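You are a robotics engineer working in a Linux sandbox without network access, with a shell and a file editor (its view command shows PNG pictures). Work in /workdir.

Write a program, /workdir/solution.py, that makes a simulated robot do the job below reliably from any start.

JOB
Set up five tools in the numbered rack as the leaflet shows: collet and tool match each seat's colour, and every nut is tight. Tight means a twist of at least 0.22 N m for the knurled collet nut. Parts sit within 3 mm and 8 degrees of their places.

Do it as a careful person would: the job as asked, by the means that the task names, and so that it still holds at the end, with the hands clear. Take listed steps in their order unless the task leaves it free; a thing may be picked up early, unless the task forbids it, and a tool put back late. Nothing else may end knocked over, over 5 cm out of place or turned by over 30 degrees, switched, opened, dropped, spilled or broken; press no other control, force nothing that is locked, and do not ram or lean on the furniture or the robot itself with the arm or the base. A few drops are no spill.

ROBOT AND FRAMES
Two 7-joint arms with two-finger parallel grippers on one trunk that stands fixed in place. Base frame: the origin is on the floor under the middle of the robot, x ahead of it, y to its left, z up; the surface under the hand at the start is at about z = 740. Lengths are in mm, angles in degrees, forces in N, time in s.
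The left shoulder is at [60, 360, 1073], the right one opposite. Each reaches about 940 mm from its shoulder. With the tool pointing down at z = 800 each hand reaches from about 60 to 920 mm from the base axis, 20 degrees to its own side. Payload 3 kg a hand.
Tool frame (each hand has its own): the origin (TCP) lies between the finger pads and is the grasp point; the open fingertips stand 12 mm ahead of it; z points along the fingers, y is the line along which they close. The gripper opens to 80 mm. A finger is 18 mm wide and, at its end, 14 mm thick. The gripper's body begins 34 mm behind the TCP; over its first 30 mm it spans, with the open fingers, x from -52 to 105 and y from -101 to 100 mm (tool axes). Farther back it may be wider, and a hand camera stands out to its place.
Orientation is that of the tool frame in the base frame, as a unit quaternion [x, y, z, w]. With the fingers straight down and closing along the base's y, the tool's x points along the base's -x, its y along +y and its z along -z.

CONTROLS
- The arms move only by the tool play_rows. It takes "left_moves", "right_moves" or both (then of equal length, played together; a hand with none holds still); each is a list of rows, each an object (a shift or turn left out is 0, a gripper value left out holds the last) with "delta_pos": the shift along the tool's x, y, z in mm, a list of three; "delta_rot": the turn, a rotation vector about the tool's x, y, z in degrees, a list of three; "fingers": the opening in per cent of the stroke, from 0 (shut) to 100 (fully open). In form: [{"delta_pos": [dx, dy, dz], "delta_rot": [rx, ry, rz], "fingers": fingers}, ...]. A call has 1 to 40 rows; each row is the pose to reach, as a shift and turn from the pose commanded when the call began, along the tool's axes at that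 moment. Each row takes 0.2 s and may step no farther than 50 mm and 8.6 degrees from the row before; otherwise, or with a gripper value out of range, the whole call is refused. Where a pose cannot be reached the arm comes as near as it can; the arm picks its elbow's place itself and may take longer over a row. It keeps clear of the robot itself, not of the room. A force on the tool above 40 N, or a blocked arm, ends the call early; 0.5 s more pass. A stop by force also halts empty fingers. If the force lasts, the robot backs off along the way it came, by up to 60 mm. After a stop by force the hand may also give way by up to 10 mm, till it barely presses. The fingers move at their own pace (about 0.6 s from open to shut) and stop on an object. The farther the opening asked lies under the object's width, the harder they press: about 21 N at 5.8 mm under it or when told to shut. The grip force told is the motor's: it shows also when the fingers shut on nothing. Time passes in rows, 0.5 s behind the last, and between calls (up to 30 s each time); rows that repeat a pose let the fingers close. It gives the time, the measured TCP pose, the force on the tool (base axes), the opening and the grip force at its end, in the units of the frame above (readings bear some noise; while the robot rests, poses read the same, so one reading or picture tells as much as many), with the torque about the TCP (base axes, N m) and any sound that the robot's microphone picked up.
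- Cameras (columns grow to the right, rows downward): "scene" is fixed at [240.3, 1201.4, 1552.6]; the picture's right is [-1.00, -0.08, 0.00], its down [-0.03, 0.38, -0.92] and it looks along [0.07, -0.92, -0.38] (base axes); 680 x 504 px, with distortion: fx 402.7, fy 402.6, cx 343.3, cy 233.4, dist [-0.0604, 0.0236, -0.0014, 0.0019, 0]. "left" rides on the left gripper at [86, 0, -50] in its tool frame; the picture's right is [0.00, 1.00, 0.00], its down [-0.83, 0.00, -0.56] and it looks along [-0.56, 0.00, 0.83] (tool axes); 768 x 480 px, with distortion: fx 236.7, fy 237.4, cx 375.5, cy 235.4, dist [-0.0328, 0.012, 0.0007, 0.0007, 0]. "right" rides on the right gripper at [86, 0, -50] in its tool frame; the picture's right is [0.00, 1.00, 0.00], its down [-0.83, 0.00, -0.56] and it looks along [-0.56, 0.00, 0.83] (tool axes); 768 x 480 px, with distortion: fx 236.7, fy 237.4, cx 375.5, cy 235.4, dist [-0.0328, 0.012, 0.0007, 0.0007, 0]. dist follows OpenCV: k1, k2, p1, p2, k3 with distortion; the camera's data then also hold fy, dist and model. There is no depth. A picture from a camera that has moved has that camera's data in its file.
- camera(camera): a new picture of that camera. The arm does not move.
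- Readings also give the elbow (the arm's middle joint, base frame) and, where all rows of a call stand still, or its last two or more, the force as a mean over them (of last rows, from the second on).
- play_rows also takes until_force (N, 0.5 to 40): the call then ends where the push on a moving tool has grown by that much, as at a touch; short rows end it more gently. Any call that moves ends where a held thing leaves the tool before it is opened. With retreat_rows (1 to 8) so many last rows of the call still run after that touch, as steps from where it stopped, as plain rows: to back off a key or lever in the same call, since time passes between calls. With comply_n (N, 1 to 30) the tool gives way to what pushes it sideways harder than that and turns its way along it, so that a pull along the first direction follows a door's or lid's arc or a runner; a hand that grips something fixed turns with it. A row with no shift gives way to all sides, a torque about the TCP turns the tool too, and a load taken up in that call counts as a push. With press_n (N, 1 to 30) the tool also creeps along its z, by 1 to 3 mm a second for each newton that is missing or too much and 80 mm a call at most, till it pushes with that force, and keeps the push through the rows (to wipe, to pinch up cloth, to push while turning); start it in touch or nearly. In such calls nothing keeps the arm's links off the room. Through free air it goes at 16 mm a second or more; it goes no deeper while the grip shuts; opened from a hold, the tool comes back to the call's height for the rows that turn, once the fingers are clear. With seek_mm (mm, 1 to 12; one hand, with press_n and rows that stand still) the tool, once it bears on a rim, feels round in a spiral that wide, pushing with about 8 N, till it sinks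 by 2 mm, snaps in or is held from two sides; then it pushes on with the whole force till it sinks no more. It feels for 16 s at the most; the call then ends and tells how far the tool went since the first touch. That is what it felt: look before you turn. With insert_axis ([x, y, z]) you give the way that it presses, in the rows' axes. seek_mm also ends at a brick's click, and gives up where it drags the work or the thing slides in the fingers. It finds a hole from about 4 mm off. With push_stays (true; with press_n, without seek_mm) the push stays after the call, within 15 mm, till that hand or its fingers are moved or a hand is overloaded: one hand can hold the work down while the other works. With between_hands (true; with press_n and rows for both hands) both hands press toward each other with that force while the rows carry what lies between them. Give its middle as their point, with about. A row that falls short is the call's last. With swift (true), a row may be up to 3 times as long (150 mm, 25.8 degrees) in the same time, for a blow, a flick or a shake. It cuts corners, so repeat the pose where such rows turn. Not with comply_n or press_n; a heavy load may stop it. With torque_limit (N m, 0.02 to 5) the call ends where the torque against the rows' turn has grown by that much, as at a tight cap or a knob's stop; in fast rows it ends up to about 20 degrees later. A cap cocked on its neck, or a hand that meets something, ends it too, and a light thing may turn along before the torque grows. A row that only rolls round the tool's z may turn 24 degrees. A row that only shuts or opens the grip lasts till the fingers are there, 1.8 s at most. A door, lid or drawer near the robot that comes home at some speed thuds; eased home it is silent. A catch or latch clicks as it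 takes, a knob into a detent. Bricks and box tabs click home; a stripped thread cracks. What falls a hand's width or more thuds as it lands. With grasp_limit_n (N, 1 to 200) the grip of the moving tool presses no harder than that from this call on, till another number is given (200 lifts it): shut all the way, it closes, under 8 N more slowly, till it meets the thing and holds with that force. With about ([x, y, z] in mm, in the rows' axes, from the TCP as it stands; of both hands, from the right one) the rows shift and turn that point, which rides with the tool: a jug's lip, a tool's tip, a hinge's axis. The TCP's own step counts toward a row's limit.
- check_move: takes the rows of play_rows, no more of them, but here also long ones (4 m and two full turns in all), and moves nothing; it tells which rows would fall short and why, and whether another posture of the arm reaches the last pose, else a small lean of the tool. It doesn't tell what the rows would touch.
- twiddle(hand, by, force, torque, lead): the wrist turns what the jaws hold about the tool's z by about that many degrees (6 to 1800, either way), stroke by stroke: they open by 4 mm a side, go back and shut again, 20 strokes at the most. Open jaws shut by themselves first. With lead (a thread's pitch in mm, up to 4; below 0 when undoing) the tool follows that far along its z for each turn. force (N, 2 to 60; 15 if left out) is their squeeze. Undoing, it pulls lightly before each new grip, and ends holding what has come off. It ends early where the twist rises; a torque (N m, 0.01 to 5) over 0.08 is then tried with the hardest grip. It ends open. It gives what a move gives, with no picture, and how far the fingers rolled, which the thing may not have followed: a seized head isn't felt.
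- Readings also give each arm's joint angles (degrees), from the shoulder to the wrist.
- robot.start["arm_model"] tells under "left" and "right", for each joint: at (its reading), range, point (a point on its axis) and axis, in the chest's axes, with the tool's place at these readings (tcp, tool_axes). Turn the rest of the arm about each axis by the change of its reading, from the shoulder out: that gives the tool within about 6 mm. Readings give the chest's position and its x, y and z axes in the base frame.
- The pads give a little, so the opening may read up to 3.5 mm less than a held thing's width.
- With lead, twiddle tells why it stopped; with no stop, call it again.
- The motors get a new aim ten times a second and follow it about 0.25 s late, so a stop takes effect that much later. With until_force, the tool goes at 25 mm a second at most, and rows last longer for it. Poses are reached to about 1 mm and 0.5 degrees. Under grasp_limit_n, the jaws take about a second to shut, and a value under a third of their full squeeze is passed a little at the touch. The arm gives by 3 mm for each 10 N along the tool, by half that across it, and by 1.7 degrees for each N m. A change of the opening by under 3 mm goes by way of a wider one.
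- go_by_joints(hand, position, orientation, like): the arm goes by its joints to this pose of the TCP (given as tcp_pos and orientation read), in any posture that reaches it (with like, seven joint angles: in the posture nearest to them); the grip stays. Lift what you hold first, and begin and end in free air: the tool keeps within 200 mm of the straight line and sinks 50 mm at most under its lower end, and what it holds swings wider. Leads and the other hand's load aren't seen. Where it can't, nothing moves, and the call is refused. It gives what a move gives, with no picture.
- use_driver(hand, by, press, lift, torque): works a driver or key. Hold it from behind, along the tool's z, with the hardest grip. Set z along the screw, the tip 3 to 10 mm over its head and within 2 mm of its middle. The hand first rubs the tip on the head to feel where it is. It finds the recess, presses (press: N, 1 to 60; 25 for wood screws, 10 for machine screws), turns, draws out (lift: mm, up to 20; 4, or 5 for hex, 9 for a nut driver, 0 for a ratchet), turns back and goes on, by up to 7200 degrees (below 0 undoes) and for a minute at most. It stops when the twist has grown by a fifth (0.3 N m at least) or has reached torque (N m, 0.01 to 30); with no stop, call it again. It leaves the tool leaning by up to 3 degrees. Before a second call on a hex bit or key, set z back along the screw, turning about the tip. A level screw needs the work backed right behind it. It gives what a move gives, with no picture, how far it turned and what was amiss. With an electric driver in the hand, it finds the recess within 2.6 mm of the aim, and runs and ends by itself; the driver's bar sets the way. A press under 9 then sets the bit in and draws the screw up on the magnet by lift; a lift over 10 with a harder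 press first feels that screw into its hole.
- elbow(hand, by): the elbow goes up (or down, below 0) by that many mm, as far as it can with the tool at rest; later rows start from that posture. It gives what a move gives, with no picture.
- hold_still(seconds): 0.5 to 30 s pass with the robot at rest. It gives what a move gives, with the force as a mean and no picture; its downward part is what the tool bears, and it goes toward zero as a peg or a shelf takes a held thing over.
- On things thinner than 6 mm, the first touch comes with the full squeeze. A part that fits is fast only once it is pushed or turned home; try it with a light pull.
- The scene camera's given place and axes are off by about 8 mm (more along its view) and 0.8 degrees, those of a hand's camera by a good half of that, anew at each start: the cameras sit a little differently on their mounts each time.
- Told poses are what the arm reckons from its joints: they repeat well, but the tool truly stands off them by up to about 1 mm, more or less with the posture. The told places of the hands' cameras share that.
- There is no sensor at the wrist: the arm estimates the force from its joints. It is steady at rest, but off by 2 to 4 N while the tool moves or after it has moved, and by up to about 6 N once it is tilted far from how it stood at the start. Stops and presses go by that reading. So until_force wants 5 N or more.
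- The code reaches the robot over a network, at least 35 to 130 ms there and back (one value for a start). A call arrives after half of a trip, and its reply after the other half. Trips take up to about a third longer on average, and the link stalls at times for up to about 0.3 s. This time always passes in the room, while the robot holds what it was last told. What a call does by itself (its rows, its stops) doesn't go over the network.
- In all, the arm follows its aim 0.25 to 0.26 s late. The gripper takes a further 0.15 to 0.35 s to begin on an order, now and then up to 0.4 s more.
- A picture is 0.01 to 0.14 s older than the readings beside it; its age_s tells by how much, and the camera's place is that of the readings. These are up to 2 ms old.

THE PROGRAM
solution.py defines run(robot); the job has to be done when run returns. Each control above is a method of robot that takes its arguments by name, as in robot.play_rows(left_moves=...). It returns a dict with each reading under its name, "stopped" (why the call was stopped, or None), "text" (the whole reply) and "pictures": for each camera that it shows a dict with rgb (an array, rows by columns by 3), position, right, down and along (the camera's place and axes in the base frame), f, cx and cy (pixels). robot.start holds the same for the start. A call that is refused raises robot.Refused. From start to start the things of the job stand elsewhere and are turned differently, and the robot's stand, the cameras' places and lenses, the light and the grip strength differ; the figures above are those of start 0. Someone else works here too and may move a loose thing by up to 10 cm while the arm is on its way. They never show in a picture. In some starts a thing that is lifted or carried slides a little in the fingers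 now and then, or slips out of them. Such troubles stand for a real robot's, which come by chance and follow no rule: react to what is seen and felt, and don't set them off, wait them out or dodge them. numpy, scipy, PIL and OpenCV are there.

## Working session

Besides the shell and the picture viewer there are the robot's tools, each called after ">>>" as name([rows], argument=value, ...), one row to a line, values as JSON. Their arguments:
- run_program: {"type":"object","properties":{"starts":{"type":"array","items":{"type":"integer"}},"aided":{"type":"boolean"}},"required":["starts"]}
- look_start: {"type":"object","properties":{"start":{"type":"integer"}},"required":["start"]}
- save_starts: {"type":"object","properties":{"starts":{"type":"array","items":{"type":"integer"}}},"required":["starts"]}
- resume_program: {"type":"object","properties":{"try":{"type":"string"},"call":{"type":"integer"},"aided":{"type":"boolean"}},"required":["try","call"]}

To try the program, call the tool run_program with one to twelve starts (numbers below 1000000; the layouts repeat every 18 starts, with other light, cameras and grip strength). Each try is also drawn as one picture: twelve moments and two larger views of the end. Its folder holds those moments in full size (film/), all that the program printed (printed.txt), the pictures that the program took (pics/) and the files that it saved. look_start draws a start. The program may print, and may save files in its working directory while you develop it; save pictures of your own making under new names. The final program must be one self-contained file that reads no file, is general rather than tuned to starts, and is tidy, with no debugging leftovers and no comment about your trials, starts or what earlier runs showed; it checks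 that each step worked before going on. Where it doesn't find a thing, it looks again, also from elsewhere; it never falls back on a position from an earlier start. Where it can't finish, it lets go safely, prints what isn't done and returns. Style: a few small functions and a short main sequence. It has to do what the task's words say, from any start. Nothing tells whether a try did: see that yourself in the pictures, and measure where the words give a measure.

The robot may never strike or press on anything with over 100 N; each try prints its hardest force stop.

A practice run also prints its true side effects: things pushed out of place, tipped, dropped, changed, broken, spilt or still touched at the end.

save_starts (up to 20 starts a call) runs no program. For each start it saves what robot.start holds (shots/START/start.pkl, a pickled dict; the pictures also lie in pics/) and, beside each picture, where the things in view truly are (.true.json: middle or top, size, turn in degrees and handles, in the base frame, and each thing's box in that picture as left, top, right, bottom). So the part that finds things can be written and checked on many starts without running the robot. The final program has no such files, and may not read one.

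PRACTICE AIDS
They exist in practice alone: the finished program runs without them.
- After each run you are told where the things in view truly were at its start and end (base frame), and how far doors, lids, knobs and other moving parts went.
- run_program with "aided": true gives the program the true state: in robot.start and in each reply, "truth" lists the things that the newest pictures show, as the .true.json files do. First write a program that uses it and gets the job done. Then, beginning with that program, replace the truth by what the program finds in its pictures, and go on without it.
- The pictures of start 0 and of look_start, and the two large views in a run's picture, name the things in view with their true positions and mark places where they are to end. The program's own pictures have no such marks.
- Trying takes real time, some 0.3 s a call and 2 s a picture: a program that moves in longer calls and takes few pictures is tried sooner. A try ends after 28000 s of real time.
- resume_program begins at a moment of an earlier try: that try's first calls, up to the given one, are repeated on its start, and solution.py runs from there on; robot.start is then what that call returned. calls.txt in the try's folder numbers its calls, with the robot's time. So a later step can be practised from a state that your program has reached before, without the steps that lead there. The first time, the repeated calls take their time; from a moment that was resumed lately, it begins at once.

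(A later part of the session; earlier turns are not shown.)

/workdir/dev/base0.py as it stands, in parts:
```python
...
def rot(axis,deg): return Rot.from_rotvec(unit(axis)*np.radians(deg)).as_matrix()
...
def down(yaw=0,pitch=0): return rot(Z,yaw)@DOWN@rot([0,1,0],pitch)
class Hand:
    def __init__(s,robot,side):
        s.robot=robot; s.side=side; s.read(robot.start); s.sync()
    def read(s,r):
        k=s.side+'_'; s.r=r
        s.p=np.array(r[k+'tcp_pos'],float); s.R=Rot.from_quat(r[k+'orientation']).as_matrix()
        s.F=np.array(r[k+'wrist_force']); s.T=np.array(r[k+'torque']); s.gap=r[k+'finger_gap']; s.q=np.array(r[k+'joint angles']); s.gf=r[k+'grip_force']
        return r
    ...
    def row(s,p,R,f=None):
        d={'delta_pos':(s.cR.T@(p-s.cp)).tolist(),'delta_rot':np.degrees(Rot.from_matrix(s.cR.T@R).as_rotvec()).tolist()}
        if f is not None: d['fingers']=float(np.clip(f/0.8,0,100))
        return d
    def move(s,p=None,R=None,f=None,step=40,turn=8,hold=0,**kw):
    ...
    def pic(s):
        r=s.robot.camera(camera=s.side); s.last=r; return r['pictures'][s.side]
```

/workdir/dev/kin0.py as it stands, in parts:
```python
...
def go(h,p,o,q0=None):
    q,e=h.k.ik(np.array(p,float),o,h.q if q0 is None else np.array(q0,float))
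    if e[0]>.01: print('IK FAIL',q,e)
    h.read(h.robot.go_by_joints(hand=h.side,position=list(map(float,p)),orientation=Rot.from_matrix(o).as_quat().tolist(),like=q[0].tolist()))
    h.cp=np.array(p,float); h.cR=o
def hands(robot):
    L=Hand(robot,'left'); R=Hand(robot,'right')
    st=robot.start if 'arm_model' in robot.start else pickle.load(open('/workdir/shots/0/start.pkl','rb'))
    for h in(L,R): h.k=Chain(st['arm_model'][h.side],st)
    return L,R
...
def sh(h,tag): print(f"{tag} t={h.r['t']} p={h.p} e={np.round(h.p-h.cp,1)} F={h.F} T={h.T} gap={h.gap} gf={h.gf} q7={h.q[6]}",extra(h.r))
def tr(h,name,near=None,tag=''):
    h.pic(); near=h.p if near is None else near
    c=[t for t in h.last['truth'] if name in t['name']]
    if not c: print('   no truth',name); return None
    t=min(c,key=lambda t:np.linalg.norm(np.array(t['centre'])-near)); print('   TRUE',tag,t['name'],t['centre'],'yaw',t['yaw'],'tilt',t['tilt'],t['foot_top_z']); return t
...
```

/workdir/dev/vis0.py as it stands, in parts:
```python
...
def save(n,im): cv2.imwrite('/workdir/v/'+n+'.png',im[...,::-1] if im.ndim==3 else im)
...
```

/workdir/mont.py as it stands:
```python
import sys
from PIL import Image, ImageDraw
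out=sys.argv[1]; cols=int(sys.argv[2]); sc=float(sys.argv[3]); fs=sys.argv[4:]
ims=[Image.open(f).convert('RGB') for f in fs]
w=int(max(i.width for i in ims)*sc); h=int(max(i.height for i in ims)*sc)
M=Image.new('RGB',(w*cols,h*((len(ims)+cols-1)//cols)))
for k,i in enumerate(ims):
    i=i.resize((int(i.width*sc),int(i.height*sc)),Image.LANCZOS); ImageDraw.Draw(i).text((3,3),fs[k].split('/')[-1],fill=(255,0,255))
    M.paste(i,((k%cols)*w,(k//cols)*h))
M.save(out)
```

```bash
cd /workdir/runs/008_start0/; head -22 printed.txt | cut -c1-220
```

```text
lift t=9.9 p=[451.4 403.6 893.5] e=[-0.3  0.1 -0.5] F=[-0.2  0.1 -4.7] T=[0.13 0.06 0.07] gap=24.8 gf=21.0 q7=53.1 {}
   TRUE  tool holder [452.0, 365.0, 863.0] yaw 91.0 tilt 52 [808.0, 917.0]
   TRUE  tool holder [452.0, 418.0, 953.0] yaw 92.0 tilt 19 [888.0, 1017.0]
   TRUE  tool holder [632.0, 3.0, 931.0] yaw 0.0 tilt 0 [870.0, 993.0]
above t=17.5 p=[629.9   3.4 931.9] e=[-0.1  0.4 -0.1] F=[ 0.2 -0.8 -3.9] T=[0.09 0.22 0.08] gap=25.2 gf=21.1 q7=49.0 {}
   TRUE  tool holder [632.0, 2.0, 881.0] yaw 0.0 tilt 0 [820.0, 943.0]
in t=18.9 p=[629.7   3.5 881.4] e=[-0.3  0.5 -0.6] F=[-0.2 -0.6 -5.5] T=[ 0.09  0.06 -0.04] gap=25.2 gf=20.7 q7=51.4 {}
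STOPPED left stopped in row 9 (left hand): the force on the tool changed by as much as was asked; the commanded pose now lies on the row's line, as far along as the tool got
touch t=21.3 p=[629.8   3.  864.7] e=[0. 0. 0.] F=[-0.3 -1.8 -1.5] T=[0.04 0.27 0.09] gap=25.2 gf=20.8 q7=52.2 {}
   TRUE  tool holder [632.0, 2.0, 814.0] yaw 0.0 tilt 0 [753.0, 875.0]
   TRUE  tool holder [632.0, 2.0, 814.0] yaw 0.0 tilt 0 [753.0, 875.0]
regrip t=27.6 p=[630.    2.9 864.8] e=[ 0.  -0.1 -0.2] F=[-0.8 -0.7  1.3] T=[0.02 0.01 0.02] gap=24.5 gf=21.0 q7=72.1 {}
press t=29.1 p=[630.1   2.9 864.7] e=[0. 0. 0.] F=[-2.3  0.6  6.2] T=[0.06 0.09 0.01] gap=24.5 gf=21.2 q7=72.1 {}
twist t=32.4 p=[630.2   2.6 864.3] e=[0. 0. 0.] F=[-1.  -1.1  6.2] T=[0.07 0.08 0.02] gap=24.8 gf=21.8 q7=35.8 {}
   TRUE  tool holder [631.0, 2.0, 814.0] yaw -39.0 tilt 0 [753.0, 875.0]
twist t=35.9 p=[630.4   2.8 864. ] e=[0. 0. 0.] F=[ 0.4 -1.4  6. ] T=[ 0.2  -0.01 -0.07] gap=24.8 gf=21.0 q7=-0.6 {}
   TRUE  tool holder [631.0, 1.0, 814.0] yaw -78.0 tilt 0 [753.0, 875.0]
twist t=39.2 p=[630.8   2.5 863.8] e=[0. 0. 0.] F=[ 0.2 -1.6  6.4] T=[ 0.12 -0.04 -0.15] gap=24.8 gf=21.4 q7=-36.7 {}
   TRUE  tool holder [631.0, 1.0, 814.0] yaw -117.0 tilt 0 [753.0, 875.0]
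twist t=43.0 p=[629.6   2.5 863.7] e=[0. 0. 0.] F=[-0.7  0.4  7.9] T=[ 0.06 -0.02  0.07] gap=24.8 gf=20.9 q7=-73.5 {}
   TRUE  tool holder [629.0, 1.0, 814.0] yaw -157.0 tilt 0 [753.0, 875.0]
twist t=46.4 p=[629.7   2.4 863.5] e=[0. 0. 0.] F=[ 1.1 -2.9  4.6] T=[0.05 0.2  0.1 ] gap=24.8 gf=20.8 q7=-109.9 {}
```

```bash
cd /workdir/runs/008_start0/pics; ls *.png | tr '\n' ' ';  python3 /workdir/mont.py /workdir/v/a.png 2 0.9 $(ls *.png | sed -n '7p;10p;18p;20p;21p;24p;26p;27p')
```

```text
000_left.png 000_right.png 000_scene.png 008_left.png 011_left.png 013_left.png 016_left.png 019_left.png 023_left.png 025_left.png 031_left.png 034_left.png 036_left.png 039_left.png 041_left.png 044_left.png 047_left.png 050_left.png 054_left.png 058_left.png 063_left.png 065_left.png 068_left.png 071_left.png 078_left.png 084_left.png 086_left.png 
```

View /workdir/v/a.png

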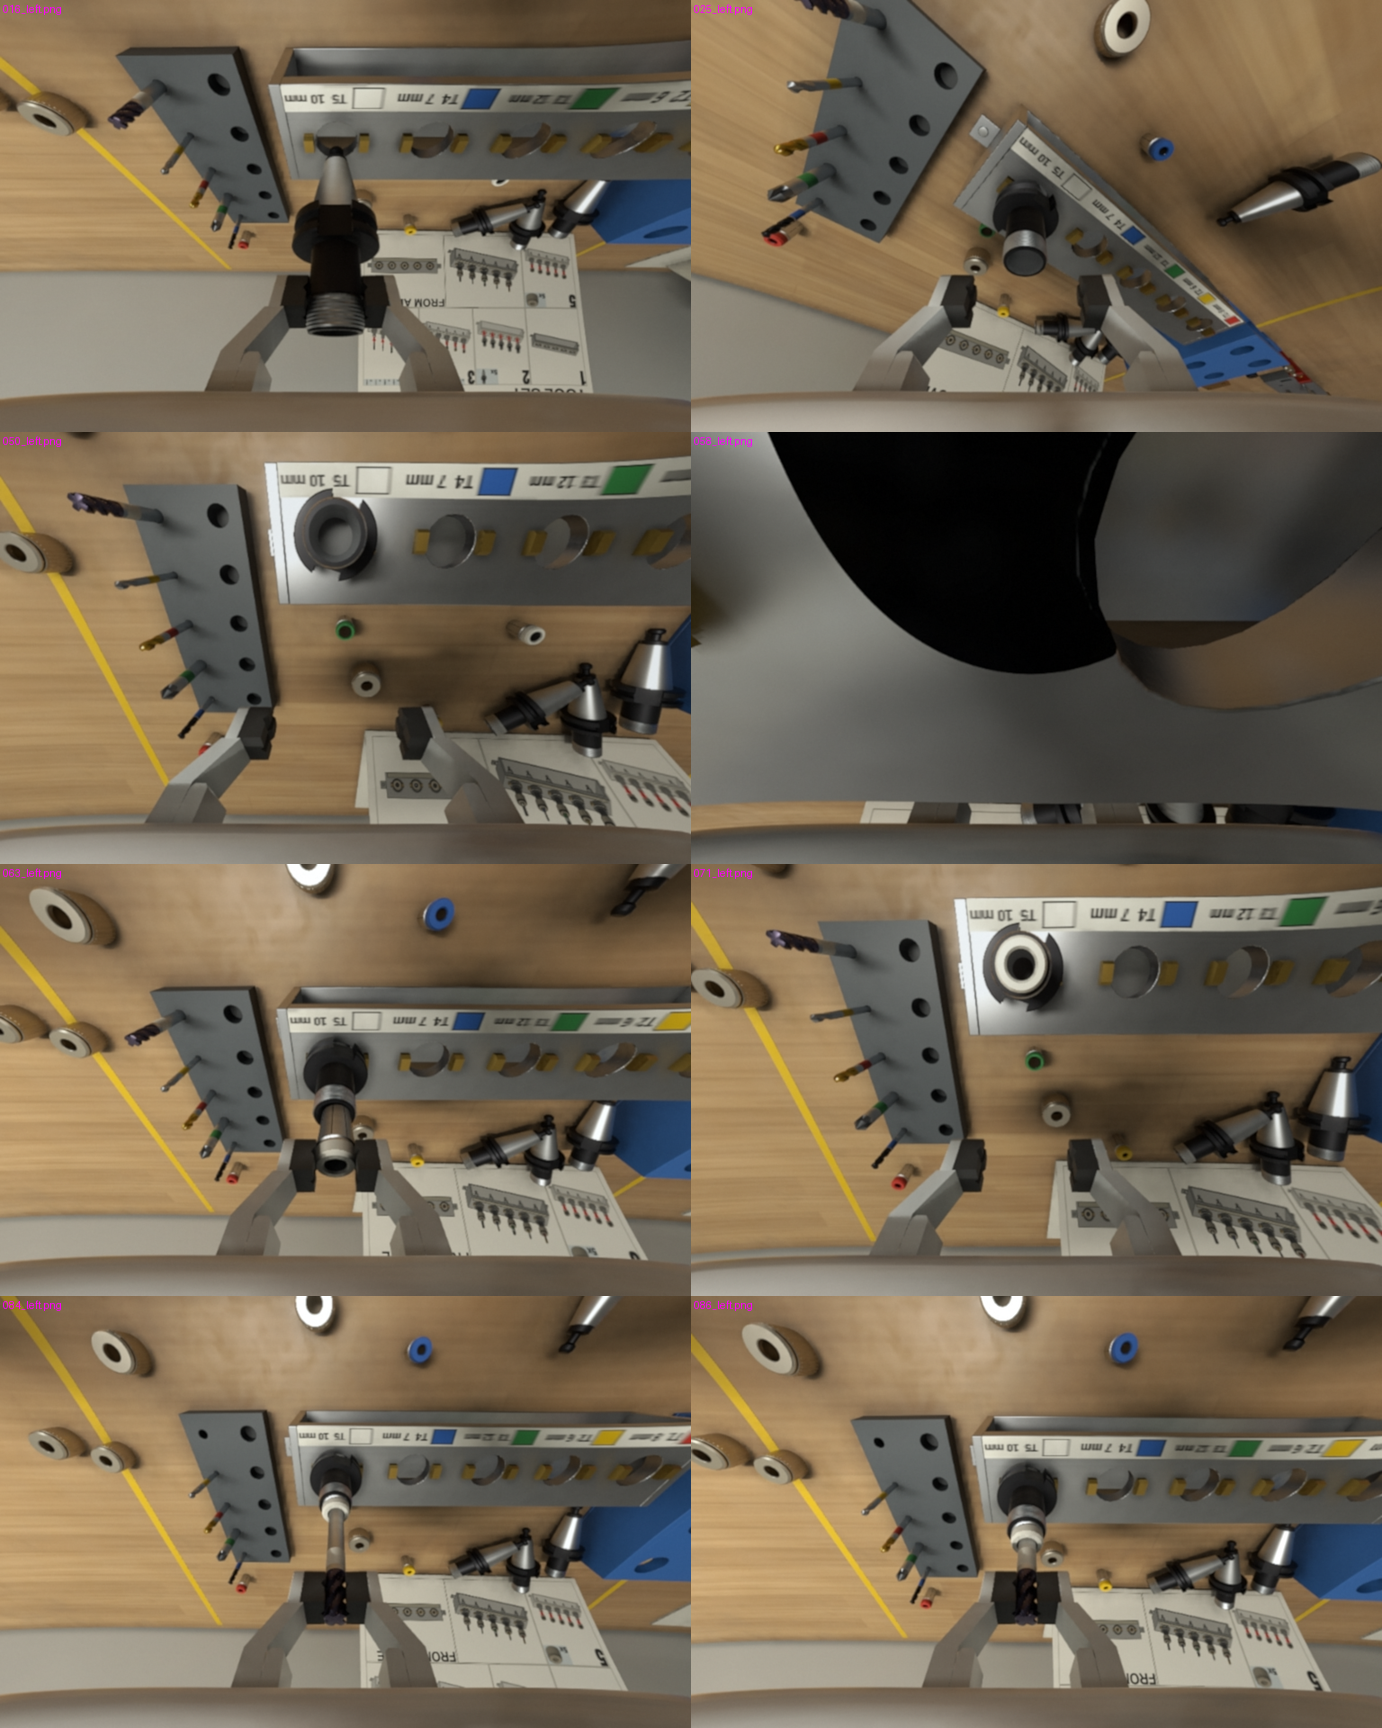

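```bash
cd /workdir; cat >> dev/kin0.py <<'E'
def exact(h,p,R=None,tol=.35):
    h.move(p,R)
    for i in range(6):
        e=(h.p-p)
        if np.linalg.norm(e[:2])<tol: break
        if np.linalg.norm(h.p-h.cp)>1.6: h.cp=h.p.copy()
        h.move(p+Z*(0.7 if i%2==0 else 0)-[.4*e[0],.4*e[1],0])
def probe(h,p,depth,R=None,f=6):
    exact(h,p,R); p0=h.p.copy(); c=h.cp.copy(); cR=h.cR
    n=int(depth/2)
    r=h.read(h.robot.play_rows(**{h.side+'_moves':[h.row(c-Z*depth*i/n,cR) for i in range(1,n+1)]},until_force=f))
    h.cp=np.array([c[0],c[1],h.p[2]]) if r['stopped'] else c-Z*depth
    return p0
E
cat > dev/e7.py <<'E'
def run(robot):
    L,R=hands(robot)
    go(R,[450,-400,1050],down())
    a=rot(Z,91)@rot([0,1,0],76)@Z;o=np.array([452,386,759.6])
    G=down(91,20); p=o+a*48
    go(L,p+Z*120,G,[10,10,0,130,0,30,90])
    L.move(p+Z*30,f=50); L.move(p,step=15)
    L.move(f=0)
    L.move(p+Z*130-a*30,step=15)
    L.move(p+Z*230,down(91,0),hold=5); t=tr(L,'holder')
    S=np.array([630,3,812.]); P=down(0,-t['tilt'])
    go(L,S+Z*170,P)
    L.move(S+Z*70,step=15)
    L.move(S+Z*35,step=3,until_force=8)
    L.move(f=50); L.move(L.cp+Z*40); t=tr(L,'holder'); c=np.array(t['centre'])+[.5,1,0]; go(L,c+Z*90,down(45)); exact(L,c+Z*53); L.move(f=0); sh(L,'regrip')
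    L.move(L.cp+Z*5)
    for dx,dy,da in[(0,0,0),(1,0,0),(-1,0,0),(2,0,0),(-2,0,0),(0,1,0),(0,-1,0),(0,2,0),(0,-2,0),(0,0,3),(0,0,-3),(0,0,6),(0,0,-6),(0,0,0)]:
        p0=probe(L,S+[dx,dy,59],18,down(-45+da)); print(dx,dy,da,(p0-S).round(1),(L.p-S).round(1))
        if dx==dy==da==0: tr(L,'holder')
        L.move([*L.cp[:2],812+59])
    L.move(hold=10,press_n=8,seek_mm=3); sh(L,'seek'); tr(L,'holder')
E
cat dev/base0.py dev/kin0.py dev/e7.py > solution.py
```

```text
(no output)
```

>>> run_program(starts=[0], aided=true)

```text
start 0: the program ran to its end; ended at 138 s after 123 calls; force stops 0; side effects: tl holder0 is still touched; picture: runs/009_start0/film.png
truly, at the start (base frame, mm): tool holder middle [452.0, 386.0, 760.0], turned 91.0 degrees; red collet middle [886.0, -175.0, 756.0], turned -80.0 degrees; red banded ball mill middle [705.0, -151.0, 781.0], turned -90.0 degrees; tool holder middle [474.0, 225.0, 762.0], turned 168.0 degrees; yellow collet middle [833.0, 123.0, 756.0], turned 91.0 degrees; yellow banded spot drill middle [657.0, -151.0, 781.0], turned -90.0 degrees; tool holder middle [773.0, 361.0, 761.0], turned 79.0 degrees; green collet middle [709.0, 10.0, 756.0], turned -137.0 degrees; green banded chamfer mill middle [753.0, -151.0, 781.0], turned -90.0 degrees; tool holder middle [817.0, 317.0, 760.0], turned 13.0 degrees; blue collet middle [533.0, 77.0, 756.0], turned -172.0 degrees; blue banded twist drill middle [801.0, -151.0, 781.0], turned -90.0 degrees; tool holder middle [809.0, 250.0, 762.0], turned -53.0 degrees; white collet middle [714.0, 202.0, 756.0], turned -123.0 degrees; white banded end mill middle [609.0, -151.0, 781.0], turned -90.0 degrees; knurled collet nut middle [622.0, -337.0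, 752.0], turned 80.0 degrees
truly, at the end (base frame, mm): tool holder middle [630.0, 3.0, 807.0], turned -90.0 degrees; red collet middle [886.0, -175.0, 756.0], turned -80.0 degrees; red banded ball mill middle [705.0, -151.0, 781.0], turned -90.0 degrees; tool holder middle [474.0, 225.0, 762.0], turned 168.0 degrees; yellow collet middle [833.0, 123.0, 756.0], turned 91.0 degrees; yellow banded spot drill middle [657.0, -151.0, 781.0], turned -90.0 degrees; tool holder middle [773.0, 361.0, 761.0], turned 79.0 degrees; green collet middle [709.0, 10.0, 756.0], turned -137.0 degrees; green banded chamfer mill middle [753.0, -151.0, 781.0], turned -90.0 degrees; tool holder middle [817.0, 317.0, 760.0], turned 13.0 degrees; blue collet middle [533.0, 77.0, 756.0], turned -172.0 degrees; blue banded twist drill middle [801.0, -151.0, 781.0], turned -90.0 degrees; tool holder middle [809.0, 250.0, 762.0], turned -53.0 degrees; white collet middle [714.0, 202.0, 756.0], turned -123.0 degrees; white banded end mill middle [609.0, -151.0, 781.0], turned -90.0 degrees; knurled collet nut middle [622.0, -337.0, 752.0], turned 80.0 degrees
   TRUE  tool holder [452.0, 415.0, 954.0] yaw 91.0 tilt 22 [890.0, 1019.0]
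STOPPED left stopped in row 9 (left hand): the force on the tool changed by as much as was asked; the commanded pose now lies on the row's line, as far along as the tool got
   TRUE  tool holder [631.0, 2.0, 814.0] yaw 0.0 tilt 0 [753.0, 875.0]
regrip t=25.4 p=[631.5   3.2 866.7] e=[ 0.   0.2 -0.3] F=[0.3 0.  1.4] T=[-0.01  0.11  0.  ] gap=24.1 gf=21.0 q7=77.2 {}
0 0 0 [ 0.1 -0.8 59.8] [ 0.3 -0.2 47.9]
   TRUE  tool holder [630.0, 2.0, 807.0] yaw -90.0 tilt 0 [746.0, 868.0]
1 0 0 [ 1.5 -0.1 58.9] [ 0.7 -0.7 47.9]
-1 0 0 [-0.7 -0.4 59.1] [-0.1 -0.1 47.9]
2 0 0 [ 2.   0.1 58.9] [ 1.8 -0.2 52.9]
-2 0 0 [-1.5 -0.1 59.1] [-0.3 -0.4 48.6]
0 1 0 [ 0.4  0.2 58.9] [ 0.2  0.5 48.7]
0 -1 0 [ 0.  -1.3 58.9] [ 0.4 -1.2 54.9]
0 2 0 [ 0.4  1.6 59.2] [ 0.4  1.6 55.4]
0 -2 0 [ 0.6 -2.2 59. ] [ 0.3 -1.6 55.1]
0 0 3 [ 0.2  0.1 59.6] [ 0.4 -0.4 52.9]
0 0 -3 [ 0.  -0.2 59. ] [ 0.5  0.1 52.9]
0 0 6 [ 0.2 -0.4 58.7] [ 0.6 -0.3 54.3]
0 0 -6 [ 0.3 -0.1 58.6] [ 0.3 -0.5 54.7]
0 0 0 [ 0.3 -0.2 59.1] [ 0.1 -1.1 48.2]
   TRUE  tool holder [630.0, 2.0, 807.0] yaw -90.0 tilt 0 [746.0, 868.0]
seek t=137.8 p=[630.1   3.9 860.1] e=[0. 0. 0.] F=[-1.7 -3.9  4.8] T=[ 0.21  0.17 -0.05] gap=24.1 gf=20.8 q7=-5.8 {'the left tool went since the first touch': [-0.4, 1.9, 0.0]}
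   TRUE  tool holder [630.0, 3.0, 807.0] yaw -90.0 tilt 1 [746.0, 869.0]
```

```bash
cd /workdir; cat > dev/e8.py <<'E'
def run(robot):
    L,R=hands(robot)
    S=np.array([630.2,3.3,812.])
    L.move(f=60); L.move(S+Z*100); go(L,S+Z*120,down(0)); tr(L,'holder')
    c=np.array([714.3,202.7,772.]); L.move(c+Z*160,down(0),f=40); exact(L,c+Z*20)
    L.move(c+Z*1,step=15); L.move(f=0); tr(L,'white collet')
    L.move(c+Z*160); L.move(S+Z*120)
    for dx,dy in[(1.5,0),(-2.5,0),(0,2.5),(0,-3.5),(0,0)]:
        p0=probe(L,S+[dx,dy,93],34); print(dx,dy,(p0-S).round(1),(L.p-S).round(1))
        if dx or dy: L.move([*L.cp[:2],812+93])
    L.move(f=40); L.move(S+Z*90); tr(L,'white collet')
    go(L,S+Z*120,down(0))
    c=np.array([609,-150.5,819.]); L.move(c+Z*110,f=30); L.move(c+Z*20); exact(L,c-Z*14); L.move(f=0); sh(L,'tool')
    L.move(c+Z*20,step=8); L.move(c+Z*160); L.move(S+Z*165)
    for dx,dy in[(0,0),(.7,0),(-.7,0),(0,.7),(0,-.7),(1.4,0),(-1.4,0),(0,1.4),(0,-1.4),(2.2,0),(-2.2,0),(0.01,0)]:
        p0=probe(L,S+[dx,dy,131],42); print(dx,dy,(p0-S).round(1),(L.p-S).round(1))
        if dx!=0.01: L.move([*L.cp[:2],812+131],step=8)
    L.move(f=40); L.move(S+Z*135); tr(L,'white band'); tr(L,'white collet')
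    c=np.array([503,-21,764.]); L.move(c+Z*190,f=60); go(L,c+Z*120,down(-30)); exact(L,c+Z*20);  exact(L,c+Z*2); L.move(f=0); sh(L,'nut'); tr(L,'nut')
    L.move(c+Z*200); L.move(S+Z*150,down(0)); exact(L,S+Z*140); tr(L,'nut')
    L.move(S+Z*110,step=6); sh(L,'over'); L.pic()
    p0=probe(L,S+Z*100,32); sh(L,'nut touch'); tr(L,'nut')
E
cat dev/base0.py dev/kin0.py dev/e8.py > solution.py
```

```text
(no output)
```

>>> resume_program(try="009_start0", call=123, aided=true)

```text
start 0: the program ran to its end; ended at 278 s after 128 calls; force stops 0; side effects: tl nut2 is still touched; picture: runs/010_start0/film.png
truly, at the start (base frame, mm): tool holder middle [452.0, 386.0, 760.0], turned 91.0 degrees; red collet middle [886.0, -175.0, 756.0], turned -80.0 degrees; red banded ball mill middle [705.0, -151.0, 781.0], turned -90.0 degrees; tool holder middle [474.0, 225.0, 762.0], turned 168.0 degrees; yellow collet middle [833.0, 123.0, 756.0], turned 91.0 degrees; yellow banded spot drill middle [657.0, -151.0, 781.0], turned -90.0 degrees; tool holder middle [773.0, 361.0, 761.0], turned 79.0 degrees; green collet middle [709.0, 10.0, 756.0], turned -137.0 degrees; green banded chamfer mill middle [753.0, -151.0, 781.0], turned -90.0 degrees; tool holder middle [817.0, 317.0, 760.0], turned 13.0 degrees; blue collet middle [533.0, 77.0, 756.0], turned -172.0 degrees; blue banded twist drill middle [801.0, -151.0, 781.0], turned -90.0 degrees; tool holder middle [809.0, 250.0, 762.0], turned -53.0 degrees; white collet middle [714.0, 202.0, 756.0], turned -123.0 degrees; white banded end mill middle [609.0, -151.0, 781.0], turned -90.0 degrees; knurled collet nut middle [622.0, -337.0, 752.0], turned 80.0 degrees
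truly, at the end (base frame, mm): tool holder middle [630.0, 2.0, 807.0], turned -90.0 degrees; red collet middle [886.0, -175.0, 756.0], turned -80.0 degrees; red banded ball mill middle [705.0, -151.0, 781.0], turned -90.0 degrees; tool holder middle [474.0, 225.0, 762.0], turned 168.0 degrees; yellow collet middle [833.0, 123.0, 756.0], turned 91.0 degrees; yellow banded spot drill middle [657.0, -151.0, 781.0], turned -90.0 degrees; tool holder middle [773.0, 361.0, 761.0], turned 79.0 degrees; green collet middle [709.0, 10.0, 756.0], turned -137.0 degrees; green banded chamfer mill middle [753.0, -151.0, 781.0], turned -90.0 degrees; tool holder middle [817.0, 317.0, 760.0], turned 13.0 degrees; blue collet middle [533.0, 77.0, 756.0], turned -172.0 degrees; blue banded twist drill middle [801.0, -151.0, 781.0], turned -90.0 degrees; tool holder middle [809.0, 250.0, 762.0], turned -53.0 degrees; white collet middle [630.0, 2.0, 862.0], turned -119.0 degrees; white banded end mill middle [511.0, 18.0, 745.0], turned 18.0 degrees; knurled collet nut middle [622.0, -337.0, 752.0], turned 80.0 degrees
   TRUE  tool holder [630.0, 3.0, 807.0] yaw -90.0 tilt 0 [746.0, 868.0]
   TRUE  white collet [714.0, 202.0, 756.0] yaw -123.0 tilt 0 [740.0, 772.0]
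1.5 0 [ 1.2 -0.2 93.6] [ 1.7 -0.1 68.7]
-2.5 0 [-2.8 -0.1 93.2] [-2.  -0.1 89.1]
0 2.5 [-0.1  2.6 92.7] [ 0.4  2.6 89.3]
0 -3.5 [-0.1 -3.5 93.1] [ 0.1 -3.6 89.5]
0 0 [ 0.1  0.  94.1] [ 0.7  0.1 88.3]
   TRUE  white collet [637.0, 3.0, 877.0] yaw -116.0 tilt 41 [856.0, 897.0]
tool t=183.8 p=[ 609.2 -150.3  805. ] e=[0.3 0.1 0. ] F=[-0.9 -1.3 -0.6] T=[ 0.12 -0.02  0.  ] gap=9.5 gf=20.7 q7=44.7 {}
0 0 [ -0.1   0.3 131.9] [ -0.7   0.3 131.2]
0.7 0 [  0.5   0.  131.3] [  0.5   0.2 130.4]
-0.7 0 [ -0.6   0.  131.3] [ -0.9  -0.1 128. ]
0 0.7 [  0.1   0.9 130.8] [  0.5   0.6 115.6]
0 -0.7 [  0.   -0.4 131.2] [ -0.2  -0.6 125.3]
1.4 0 [  1.2  -0.5 130.9] [  1.8   0.2 125.6]
-1.4 0 [ -1.3  -0.2 130.9] [ -1.6  -0.2 115.7]
0 1.4 [ -0.3   1.4 131. ] [  0.2   1.5 114.6]
0 -1.4 [  0.3  -1.3 131.7] [  0.5  -1.6 114.6]
2.2 0 [  2.1  -0.2 131.6] [  2.1   0.6 114. ]
-2.2 0 [ -1.9   0.  131.8] [-2.7 -0.1 93.6]
0.01 0 [  0.1  -0.5 131.6] [-0.9 -0.3 90.2]
   TRUE  white banded end mill [512.0, 19.0, 745.0] yaw 18.0 tilt 90 [738.0, 752.0]
   TRUE  white collet [631.0, 2.0, 862.0] yaw -119.0 tilt 0 [846.0, 878.0]
nut t=263.4 p=[502.8 -20.9 766.3] e=[-0.2  0.1  0.3] F=[-0.5 -1.6  1.1] T=[ 0.01 -0.02  0.07] gap=33.0 gf=21.0 q7=11.0 {}
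   TRUE  knurled collet nut [622.0, -337.0, 752.0] yaw 80.0 tilt 0 [740.0, 764.0]
   TRUE  knurled collet nut [622.0, -337.0, 752.0] yaw 80.0 tilt 0 [740.0, 764.0]
over t=269.8 p=[630.6   3.3 921.9] e=[ 0.4  0.  -0.1] F=[-0.2 -1.2  0. ] T=[0.21 0.05 0.02] gap=33.0 gf=20.9 q7=29.4 {}
nut touch t=278.0 p=[629.9   3.  893.3] e=[-0.1 -0.5  0. ] F=[-0.3  0.2 -0.4] T=[-0.03  0.07 -0.01] gap=32.6 gf=20.8 q7=29.3 {}
   TRUE  knurled collet nut [622.0, -337.0, 752.0] yaw 80.0 tilt 0 [740.0, 764.0]
```

```bash
cd /workdir
cat > dev/e8.py <<'E'
def run(robot):
    L,R=hands(robot)
    S=np.array([630.2,3.3,812.])
    L.move(f=60); L.move(S+Z*100); go(L,S+Z*120,down(0))
    c=np.array([714.3,202.7,772.]); L.move(c+Z*160,down(0),f=40); exact(L,c+Z*20)
    exact(L,c-Z*1); L.move(f=0)
    L.move(c+Z*160); L.move(S+Z*120)
    exact(L,S+Z*92); L.move(S+Z*70,step=3); sh(L,'in')
    L.move(f=40); L.move(S+Z*90); tr(L,'white collet')
    go(L,S+Z*120,down(0))
    c=np.array([609,-150.5,819.]); L.move(c+Z*110,f=30); L.move(c+Z*20); exact(L,c-Z*14); L.move(f=0); sh(L,'tool')
    L.move(c+Z*20,step=8); L.move(c+Z*160); L.move(S+Z*165)
    for dx,dy in[(0,0),(0,.7),(0,-.7),(0,1.4),(0,-1.4),(0,2),(0,-2),(.7,0),(-.7,0),(1.4,0),(-1.4,0),(0.01,0)]:
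        exact(L,S+[dx,dy,130]); p0=L.p.copy(); L.move(L.cp-Z*6,step=1,hold=2); print(dx,dy,(p0-S).round(1),(L.p-S).round(1),(L.p-L.cp).round(1),L.F); tr(L,'white band')
        if dx!=0.01: L.move([*L.cp[:2],812+130],step=8)
    L.move(S+Z*98,step=3,until_force=8);sh(L,'in')
    L.move(f=40); L.move(S+Z*135); tr(L,'white band'); tr(L,'white collet')
    c=np.array([503,-21,764.]); L.move(c+Z*190,f=60); go(L,c+Z*120,down(-30)); exact(L,c+Z*20);  exact(L,c+Z*2); L.move(f=0); sh(L,'nut')
    L.move(c+Z*200); L.move(S+Z*150,down(0)); exact(L,S+Z*140); L.pic()
    L.move(S+Z*110,step=6); sh(L,'over'); L.pic()
    exact(L,S+Z*88); L.move(S+Z*70,step=1,until_force=5); sh(L,'nut touch'); tr(L,'nut')
    for k in range(2):
        r=L.read(robot.twiddle(hand='left',by=360,force=20,torque=0.3,lead=1.5)); sh(L,'tw'); print(r['stopped']); tr(L,'nut')
E
cat dev/base0.py dev/kin0.py dev/e8.py > solution.py
```

```text
(no output)
```

>>> resume_program(try="009_start0", call=123, aided=true)

```text
start 0: the program ran to its end; ended at 309 s after 133 calls; force stops 0; side effects: none; picture: runs/011_start0/film.png
truly, at the start (base frame, mm): tool holder middle [452.0, 386.0, 760.0], turned 91.0 degrees; red collet middle [886.0, -175.0, 756.0], turned -80.0 degrees; red banded ball mill middle [705.0, -151.0, 781.0], turned -90.0 degrees; tool holder middle [474.0, 225.0, 762.0], turned 168.0 degrees; yellow collet middle [833.0, 123.0, 756.0], turned 91.0 degrees; yellow banded spot drill middle [657.0, -151.0, 781.0], turned -90.0 degrees; tool holder middle [773.0, 361.0, 761.0], turned 79.0 degrees; green collet middle [709.0, 10.0, 756.0], turned -137.0 degrees; green banded chamfer mill middle [753.0, -151.0, 781.0], turned -90.0 degrees; tool holder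 middle [817.0, 317.0, 760.0], turned 13.0 degrees; blue collet middle [533.0, 77.0, 756.0], turned -172.0 degrees; blue banded twist drill middle [801.0, -151.0, 781.0], turned -90.0 degrees; tool holder middle [809.0, 250.0, 762.0], turned -53.0 degrees; white collet middle [714.0, 202.0, 756.0], turned -123.0 degrees; white banded end mill middle [609.0, -151.0, 781.0], turned -90.0 degrees; knurled collet nut middle [622.0, -337.0, 752.0], turned 80.0 degrees
truly, at the end (base frame, mm): tool holder middle [630.0, 3.0, 807.0], turned -91.0 degrees; red collet middle [886.0, -175.0, 756.0], turned -80.0 degrees; red banded ball mill middle [705.0, -151.0, 781.0], turned -90.0 degrees; tool holder middle [474.0, 225.0, 762.0], turned 168.0 degrees; yellow collet middle [833.0, 123.0, 756.0], turned 91.0 degrees; yellow banded spot drill middle [657.0, -151.0, 781.0], turned -90.0 degrees; tool holder middle [773.0, 361.0, 761.0], turned 79.0 degrees; green collet middle [709.0, 10.0, 756.0], turned -137.0 degrees; green banded chamfer mill middle [753.0, -151.0, 781.0], turned -90.0 degrees; tool holder middle [817.0, 317.0, 760.0], turned 13.0 degrees; blue collet middle [533.0, 77.0, 756.0], turned -172.0 degrees; blue banded twist drill middle [801.0, -151.0, 781.0], turned -90.0 degrees; tool holder middle [809.0, 250.0, 762.0], turned -53.0 degrees; white collet middle [629.0, 2.0, 862.0], turned -120.0 degrees; white banded end mill middle [629.0, 2.0, 883.0], turned -97.0 degrees; knurled collet nut middle [622.0, -337.0, 752.0], turned 80.0 degrees
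1] [  0.    1.5 124.4] [ 0.  -0.5  0.4] [ 0.8  0.6 -1. ]
   TRUE  white banded end mill [630.0, 4.0, 913.0] yaw -90.0 tilt 0 [875.0, 950.0]
0 -2 [  0.5  -1.6 131. ] [  0.   -1.9 125.6] [0.2 0.3 1.6] [-1.2 -0.3  1.3]
   TRUE  white banded end mill [630.0, 1.0, 914.0] yaw -90.0 tilt 0 [876.0, 951.0]
0.7 0 [  0.6   0.3 130.2] [  0.6   0.  124.5] [-0.1  0.   0.5] [-1.2 -1.2  0.7]
   TRUE  white banded end mill [631.0, 3.0, 913.0] yaw -90.0 tilt 0 [875.0, 950.0]
-0.7 0 [ -0.3   0.  130.8] [ -0.5   0.1 124.7] [0.4 0.1 0.7] [ 0.   0.5 -0.6]
   TRUE  white banded end mill [630.0, 2.0, 913.0] yaw -90.0 tilt 0 [875.0, 950.0]
1.4 0 [  1.5   0.2 130.4] [  1.9   0.  127.4] [0.5 0.  3.4] [-1.1  0.2  4.6]
   TRUE  white banded end mill [632.0, 3.0, 915.0] yaw -90.0 tilt 0 [878.0, 953.0]
-1.4 0 [ -1.2  -0.1 130.2] [ -1.2  -0.1 124.7] [ 0.2 -0.1  0.7] [ 0.2 -1.   0.6]
   TRUE  white banded end mill [629.0, 3.0, 913.0] yaw -90.0 tilt 0 [875.0, 950.0]
0.01 0 [  0.3  -0.1 130.4] [  0.2   0.1 124.6] [0.2 0.1 0.6] [-0.2 -1.3  0.7]
   TRUE  white banded end mill [630.0, 3.0, 913.0] yaw -90.0 tilt 0 [875.0, 950.0]
in t=230.3 p=[630.6   3.1 910.7] e=[ 0.4 -0.2  0.7] F=[-0.4 -0.8  0.4] T=[ 0.1   0.05 -0.02] gap=9.5 gf=21.3 q7=32.4 {}
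   TRUE  white banded end mill [630.0, 2.0, 883.0] yaw -90.0 tilt 0 [846.0, 921.0]
   TRUE  white collet [630.0, 2.0, 862.0] yaw -120.0 tilt 0 [846.0, 878.0]
nut t=243.8 p=[503.5 -21.2 766.8] e=[ 0.7 -0.2  0.8] F=[-1.   0.2  0.4] T=[-0.02  0.01 -0.04] gap=32.6 gf=21.1 q7=11.0 {}
over t=253.9 p=[631.4   3.  926.5] e=[ 1.2 -0.3  4.5] F=[ 1.5 -1.1  5.2] T=[ 0.08  0.24 -0.02] gap=32.6 gf=20.8 q7=29.3 {}
STOPPED left stopped in row 9 (left hand): the force on the tool changed by as much as was asked; the commanded pose now lies on the row's line, as far along as the tool got
nut touch t=260.9 p=[630.8   3.5 896.2] e=[0. 0. 0.] F=[-0.4 -0.6 -0.4] T=[0.1  0.04 0.01] gap=32.6 gf=20.7 q7=29.1 {}
   TRUE  knurled collet nut [622.0, -337.0, 752.0] yaw 80.0 tilt 0 [740.0, 764.0]
tw t=280.9 p=[628.6   3.2 895.7] e=[-2.2 -0.3 -0.5] F=[-1.7 -0.2  0.4] T=[ 0.05 -0.11 -0.11] gap=50.3 gf=0.0 q7=-134.8 {'fingers rolled': 360.0, 'strokes': 3}
None
   TRUE  knurled collet nut [534.0, -207.0, 752.0] yaw -43.0 tilt 0 [740.0, 764.0]
tw t=309.0 p=[629.9   3.6 894.3] e=[-0.9  0.1 -1.9] F=[-0.7 -0.9 -0.6] T=[-0.06  0.08 -0.05] gap=48.3 gf=0.1 q7=-133.9 {'fingers rolled': 360.0, 'strokes': 3}
None
   TRUE  knurled collet nut [534.0, -207.0, 752.0] yaw -43.0 tilt 0 [740.0, 764.0]
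```

```bash
cd /workdir/runs/011_start0/; head -15 printed.txt | grep -v TRUE | cut -c1-200; tail -14 calls.txt; cd pics; python3 - <<'E'
import glob
from PIL import Image
fs=sorted(glob.glob('*.png'))[-5:]
M=Image.new('RGB',(400*5,560))
for i,f in enumerate(fs): M.paste(Image.open(f).crop((275,150,475,430)).resize((400,560),Image.LANCZOS),(400*i,0))
M.save('/workdir/v/a.png')
E
```

```text
in t=159.3 p=[629.8   3.6 882.1] e=[-0.4  0.3  0.1] F=[ 0.8 -0.2  0. ] T=[ 0.05  0.19 -0.04] gap=18.4 gf=20.9 q7=33.0 {}
tool t=167.2 p=[ 609.3 -150.4  805.2] e=[ 0.5 -0.1 -0.5] F=[-1.3 -1.3  0.2] T=[ 0.19 -0.15 -0.06] gap=9.5 gf=20.8 q7=44.7 {}
0 0 [ -0.2   0.2 130.2] [ -0.1   0.2 124.5] [-0.1  0.2  0.5] [ 1.1 -2.5  0.1]
0 0.7 [ -0.1   0.4 130.1] [  0.    1.1 124.7] [0.  0.4 0.7] [ 1.5 -1.5  1.4]
0 -0.7 [  0.1  -0.4 131.2] [  0.1  -0.2 125.1] [0.2 0.7 0.4] [-0.3 -1.5  1.2]
0 1.4 [  0.    1.6 130.8] [  0.    1.5 124.4] [0.  0.1 0.4] [ 1.1  0.7 -0.4]
0 -1.4 [  0.2  -1.2 130.7] [ -0.2  -1.2 124.2] [-0.1  0.   0.2] [ 0.3 -0.2 -0.4]
0 2 [  0.    2.  130.1] [  0.    1.5 124.4] [ 0.  -0.5  0.4] [ 0.8  0.6 -1. ]
243 253.9 s play_rows
244 254.0 s camera
245 254.9 s play_rows
246 255.6 s play_rows
247 256.4 s play_rows
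248 257.1 s play_rows
249 257.9 s play_rows
250 258.6 s play_rows
251 260.9 s play_rows
252 261.0 s camera
253 280.9 s twiddle
254 281.0 s camera
255 309.0 s twiddle
256 309.1 s camera
```

View /workdir/v/a.png

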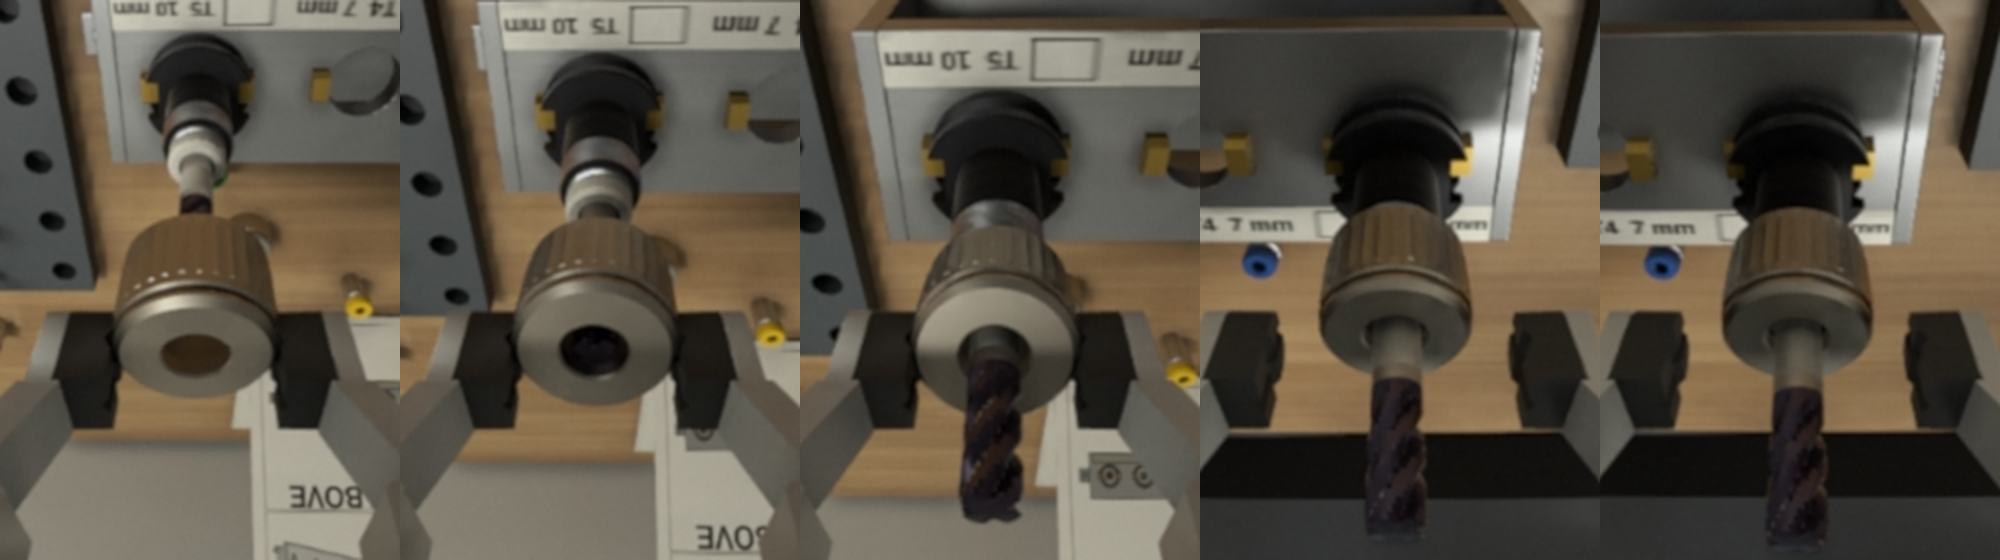

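```bash
cd /workdir; cat > dev/e9.py <<'E'
def run(robot):
    L,R=hands(robot)
    L.pic()
    for k in range(8):
        t=time.time(); r=L.read(robot.twiddle(hand='left',by=360,force=20,torque=0.3,lead=1.5)); sh(L,'tw'); print(r['stopped'],time.time()-t); L.pic()
        if r['stopped']: print(r['text'][-500:]); break
    L.move(f=0); sh(L,'shut')
    for k in range(6):
        L.move(R=L.cR@rot(Z,1),hold=3); sh(L,'turn')
    L.move(f=50,hold=3); sh(L,'open')
E
sed -i 's/s.robot=robot; s.side=side; s.read(robot.start); s.sync()/s.robot=robot; s.side=side; s.read(robot.start if "t" in robot.start else robot.hold_still(seconds=0.5)); s.sync()/' dev/base0.py
cat dev/base0.py dev/kin0.py dev/e9.py > solution.py
```

```text
(no output)
```

>>> resume_program(try="011_start0", call=255)

```text
start 0: the program ran to its end; ended at 416 s after 15 calls; force stops 0; side effects: none; picture: runs/012_start0/film.png
truly, at the start (base frame, mm): tool holder middle [452.0, 386.0, 760.0], turned 91.0 degrees; red collet middle [886.0, -175.0, 756.0], turned -80.0 degrees; red banded ball mill middle [705.0, -151.0, 781.0], turned -90.0 degrees; tool holder middle [474.0, 225.0, 762.0], turned 168.0 degrees; yellow collet middle [833.0, 123.0, 756.0], turned 91.0 degrees; yellow banded spot drill middle [657.0, -151.0, 781.0], turned -90.0 degrees; tool holder middle [773.0, 361.0, 761.0], turned 79.0 degrees; green collet middle [709.0, 10.0, 756.0], turned -137.0 degrees; green banded chamfer mill middle [753.0, -151.0, 781.0], turned -90.0 degrees; tool holder middle [817.0, 317.0, 760.0], turned 13.0 degrees; blue collet middle [533.0, 77.0, 756.0], turned -172.0 degrees; blue banded twist drill middle [801.0, -151.0, 781.0], turned -90.0 degrees; tool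 holder middle [809.0, 250.0, 762.0], turned -53.0 degrees; white collet middle [714.0, 202.0, 756.0], turned -123.0 degrees; white banded end mill middle [609.0, -151.0, 781.0], turned -90.0 degrees; knurled collet nut middle [622.0, -337.0, 752.0], turned 80.0 degrees
truly, at the end (base frame, mm): tool holder middle [630.0, 2.0, 807.0], turned -89.0 degrees; red collet middle [886.0, -175.0, 756.0], turned -80.0 degrees; red banded ball mill middle [705.0, -151.0, 781.0], turned -90.0 degrees; tool holder middle [474.0, 225.0, 762.0], turned 168.0 degrees; yellow collet middle [833.0, 123.0, 756.0], turned 91.0 degrees; yellow banded spot drill middle [657.0, -151.0, 781.0], turned -90.0 degrees; tool holder middle [773.0, 361.0, 761.0], turned 79.0 degrees; green collet middle [709.0, 10.0, 756.0], turned -137.0 degrees; green banded chamfer mill middle [753.0, -151.0, 781.0], turned -90.0 degrees; tool holder middle [817.0, 317.0, 760.0], turned 13.0 degrees; blue collet middle [533.0, 77.0, 756.0], turned -172.0 degrees; blue banded twist drill middle [801.0, -151.0, 781.0], turned -90.0 degrees; tool holder middle [809.0, 250.0, 762.0], turned -53.0 degrees; white banded end mill middle [630.0, 2.0, 883.0], turned -101.0 degrees; knurled collet nut middle [622.0, -337.0, 752.0], turned 80.0 degrees; knurled collet nut middle [534.0, -207.0, 752.0], turned -43.0 degrees
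tw t=337.4 p=[629.8   3.1 892.3] e=[-0.2 -0.3 -2.1] F=[ 1.3 -0.9  0.1] T=[ 0.08  0.16 -0.01] gap=48.3 gf=0.0 q7=-133.1 {'fingers rolled': 360.0, 'strokes': 3}
None 36.11310815811157
tw t=386.8 p=[634.    3.  891.6] e=[ 4.  -0.4 -2.8] F=[-0.9 -1.3  0.5] T=[0.09 0.13 0.  ] gap=49.0 gf=0.0 q7=-152.1 {'fingers rolled': 360.0, 'strokes': 6}
None 69.25081777572632
tw t=405.2 p=[633.7   1.6 894.8] e=[ 3.7 -1.8  0.4] F=[-1.5 -0.3 -0.4] T=[-0.1   0.05 -0.13] gap=9.5 gf=20.7 q7=-139.7 {'fingers rolled': 31.0, 'strokes': 1}
the grip shut on nothing 19.111379146575928

right_tcp_pos: [449.8, -400.0, 1050.5]
right_orientation: [0.001, 1.0, 0.0, 0.001]
right_wrist_force: [0.4, 0.4, 0.2]
right_mean force: [0.34, 0.45, 0.45]
right_torque: [-0.04, 0.08, 0.07]
right_finger_gap: 79.9
right_grip_force: 0.1
right_joint angles: [-5.2, -26.1, -0.6, 148.5, -0.3, 57.6, -5.5]
right_elbow: [-4.9, -354.8, 1392.8]
chest position: [0.0, 0.1, 1072.9]
chest axes: [[1.0, 0.0, 0.0], [0.0, 1.0, 0.0], [0.0, 0.0, 1.0]]
fingers rolled: 31.0
strokes: 1
stopped: the grip shut on nothing
shut t=406.0 p=[633.7   1.6 894.8] e=[ 3.7 -1.8  0.4] F=[-1.5 -0.3 -0.4] T=[-0.11  0.06 -0.13] gap=9.5 gf=21.0 q7=-139.7 {}
turn t=407.3 p=[633.7   1.6 894.8] e=[ 3.7 -1.8  0.4] F=[-0.4 -0.9 -1.1] T=[-0.02  0.17 -0.06] gap=9.5 gf=20.8 q7=-140.7 {}
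turn t=408.7 p=[633.7   1.5 894.8] e=[ 3.7 -1.9  0.4] F=[ 0.5 -1.4 -0.7] T=[ 0.06  0.26 -0.04] gap=9.5 gf=21.0 q7=-141.6 {}
turn t=410.0 p=[633.6   1.4 894.8] e=[ 3.6 -2.   0.4] F=[ 0.  -1.2  0.1] T=[ 0.09  0.16 -0.03] gap=9.5 gf=21.1 q7=-142.5 {}
turn t=411.4 p=[633.6   1.4 894.8] e=[ 3.6 -2.   0.4] F=[ 0.2 -0.6 -0.6] T=[ 0.07  0.11 -0.05] gap=9.5 gf=20.8 q7=-143.4 {}
turn t=412.7 p=[633.6   1.3 894.8] e=[ 3.6 -2.1  0.4] F=[-1.  -0.7 -1.3] T=[ 0.08  0.02 -0.05] gap=9.5 gf=21.3 q7=-144.4 {}
turn t=414.0 p=[633.6   1.3 894.8] e=[ 3.6 -2.1  0.4] F=[-0.3 -1.2  0.3] T=[ 0.09  0.11 -0.02] gap=9.5 gf=21.2 q7=-145.3 {}
open t=415.8 p=[633.6   1.3 894.8] e=[ 3.6 -2.1  0.4] F=[-0.5 -0.4  0. ] T=[ 0.06  0.07 -0.01] gap=49.3 gf=0.3 q7=-145.3 {}
```

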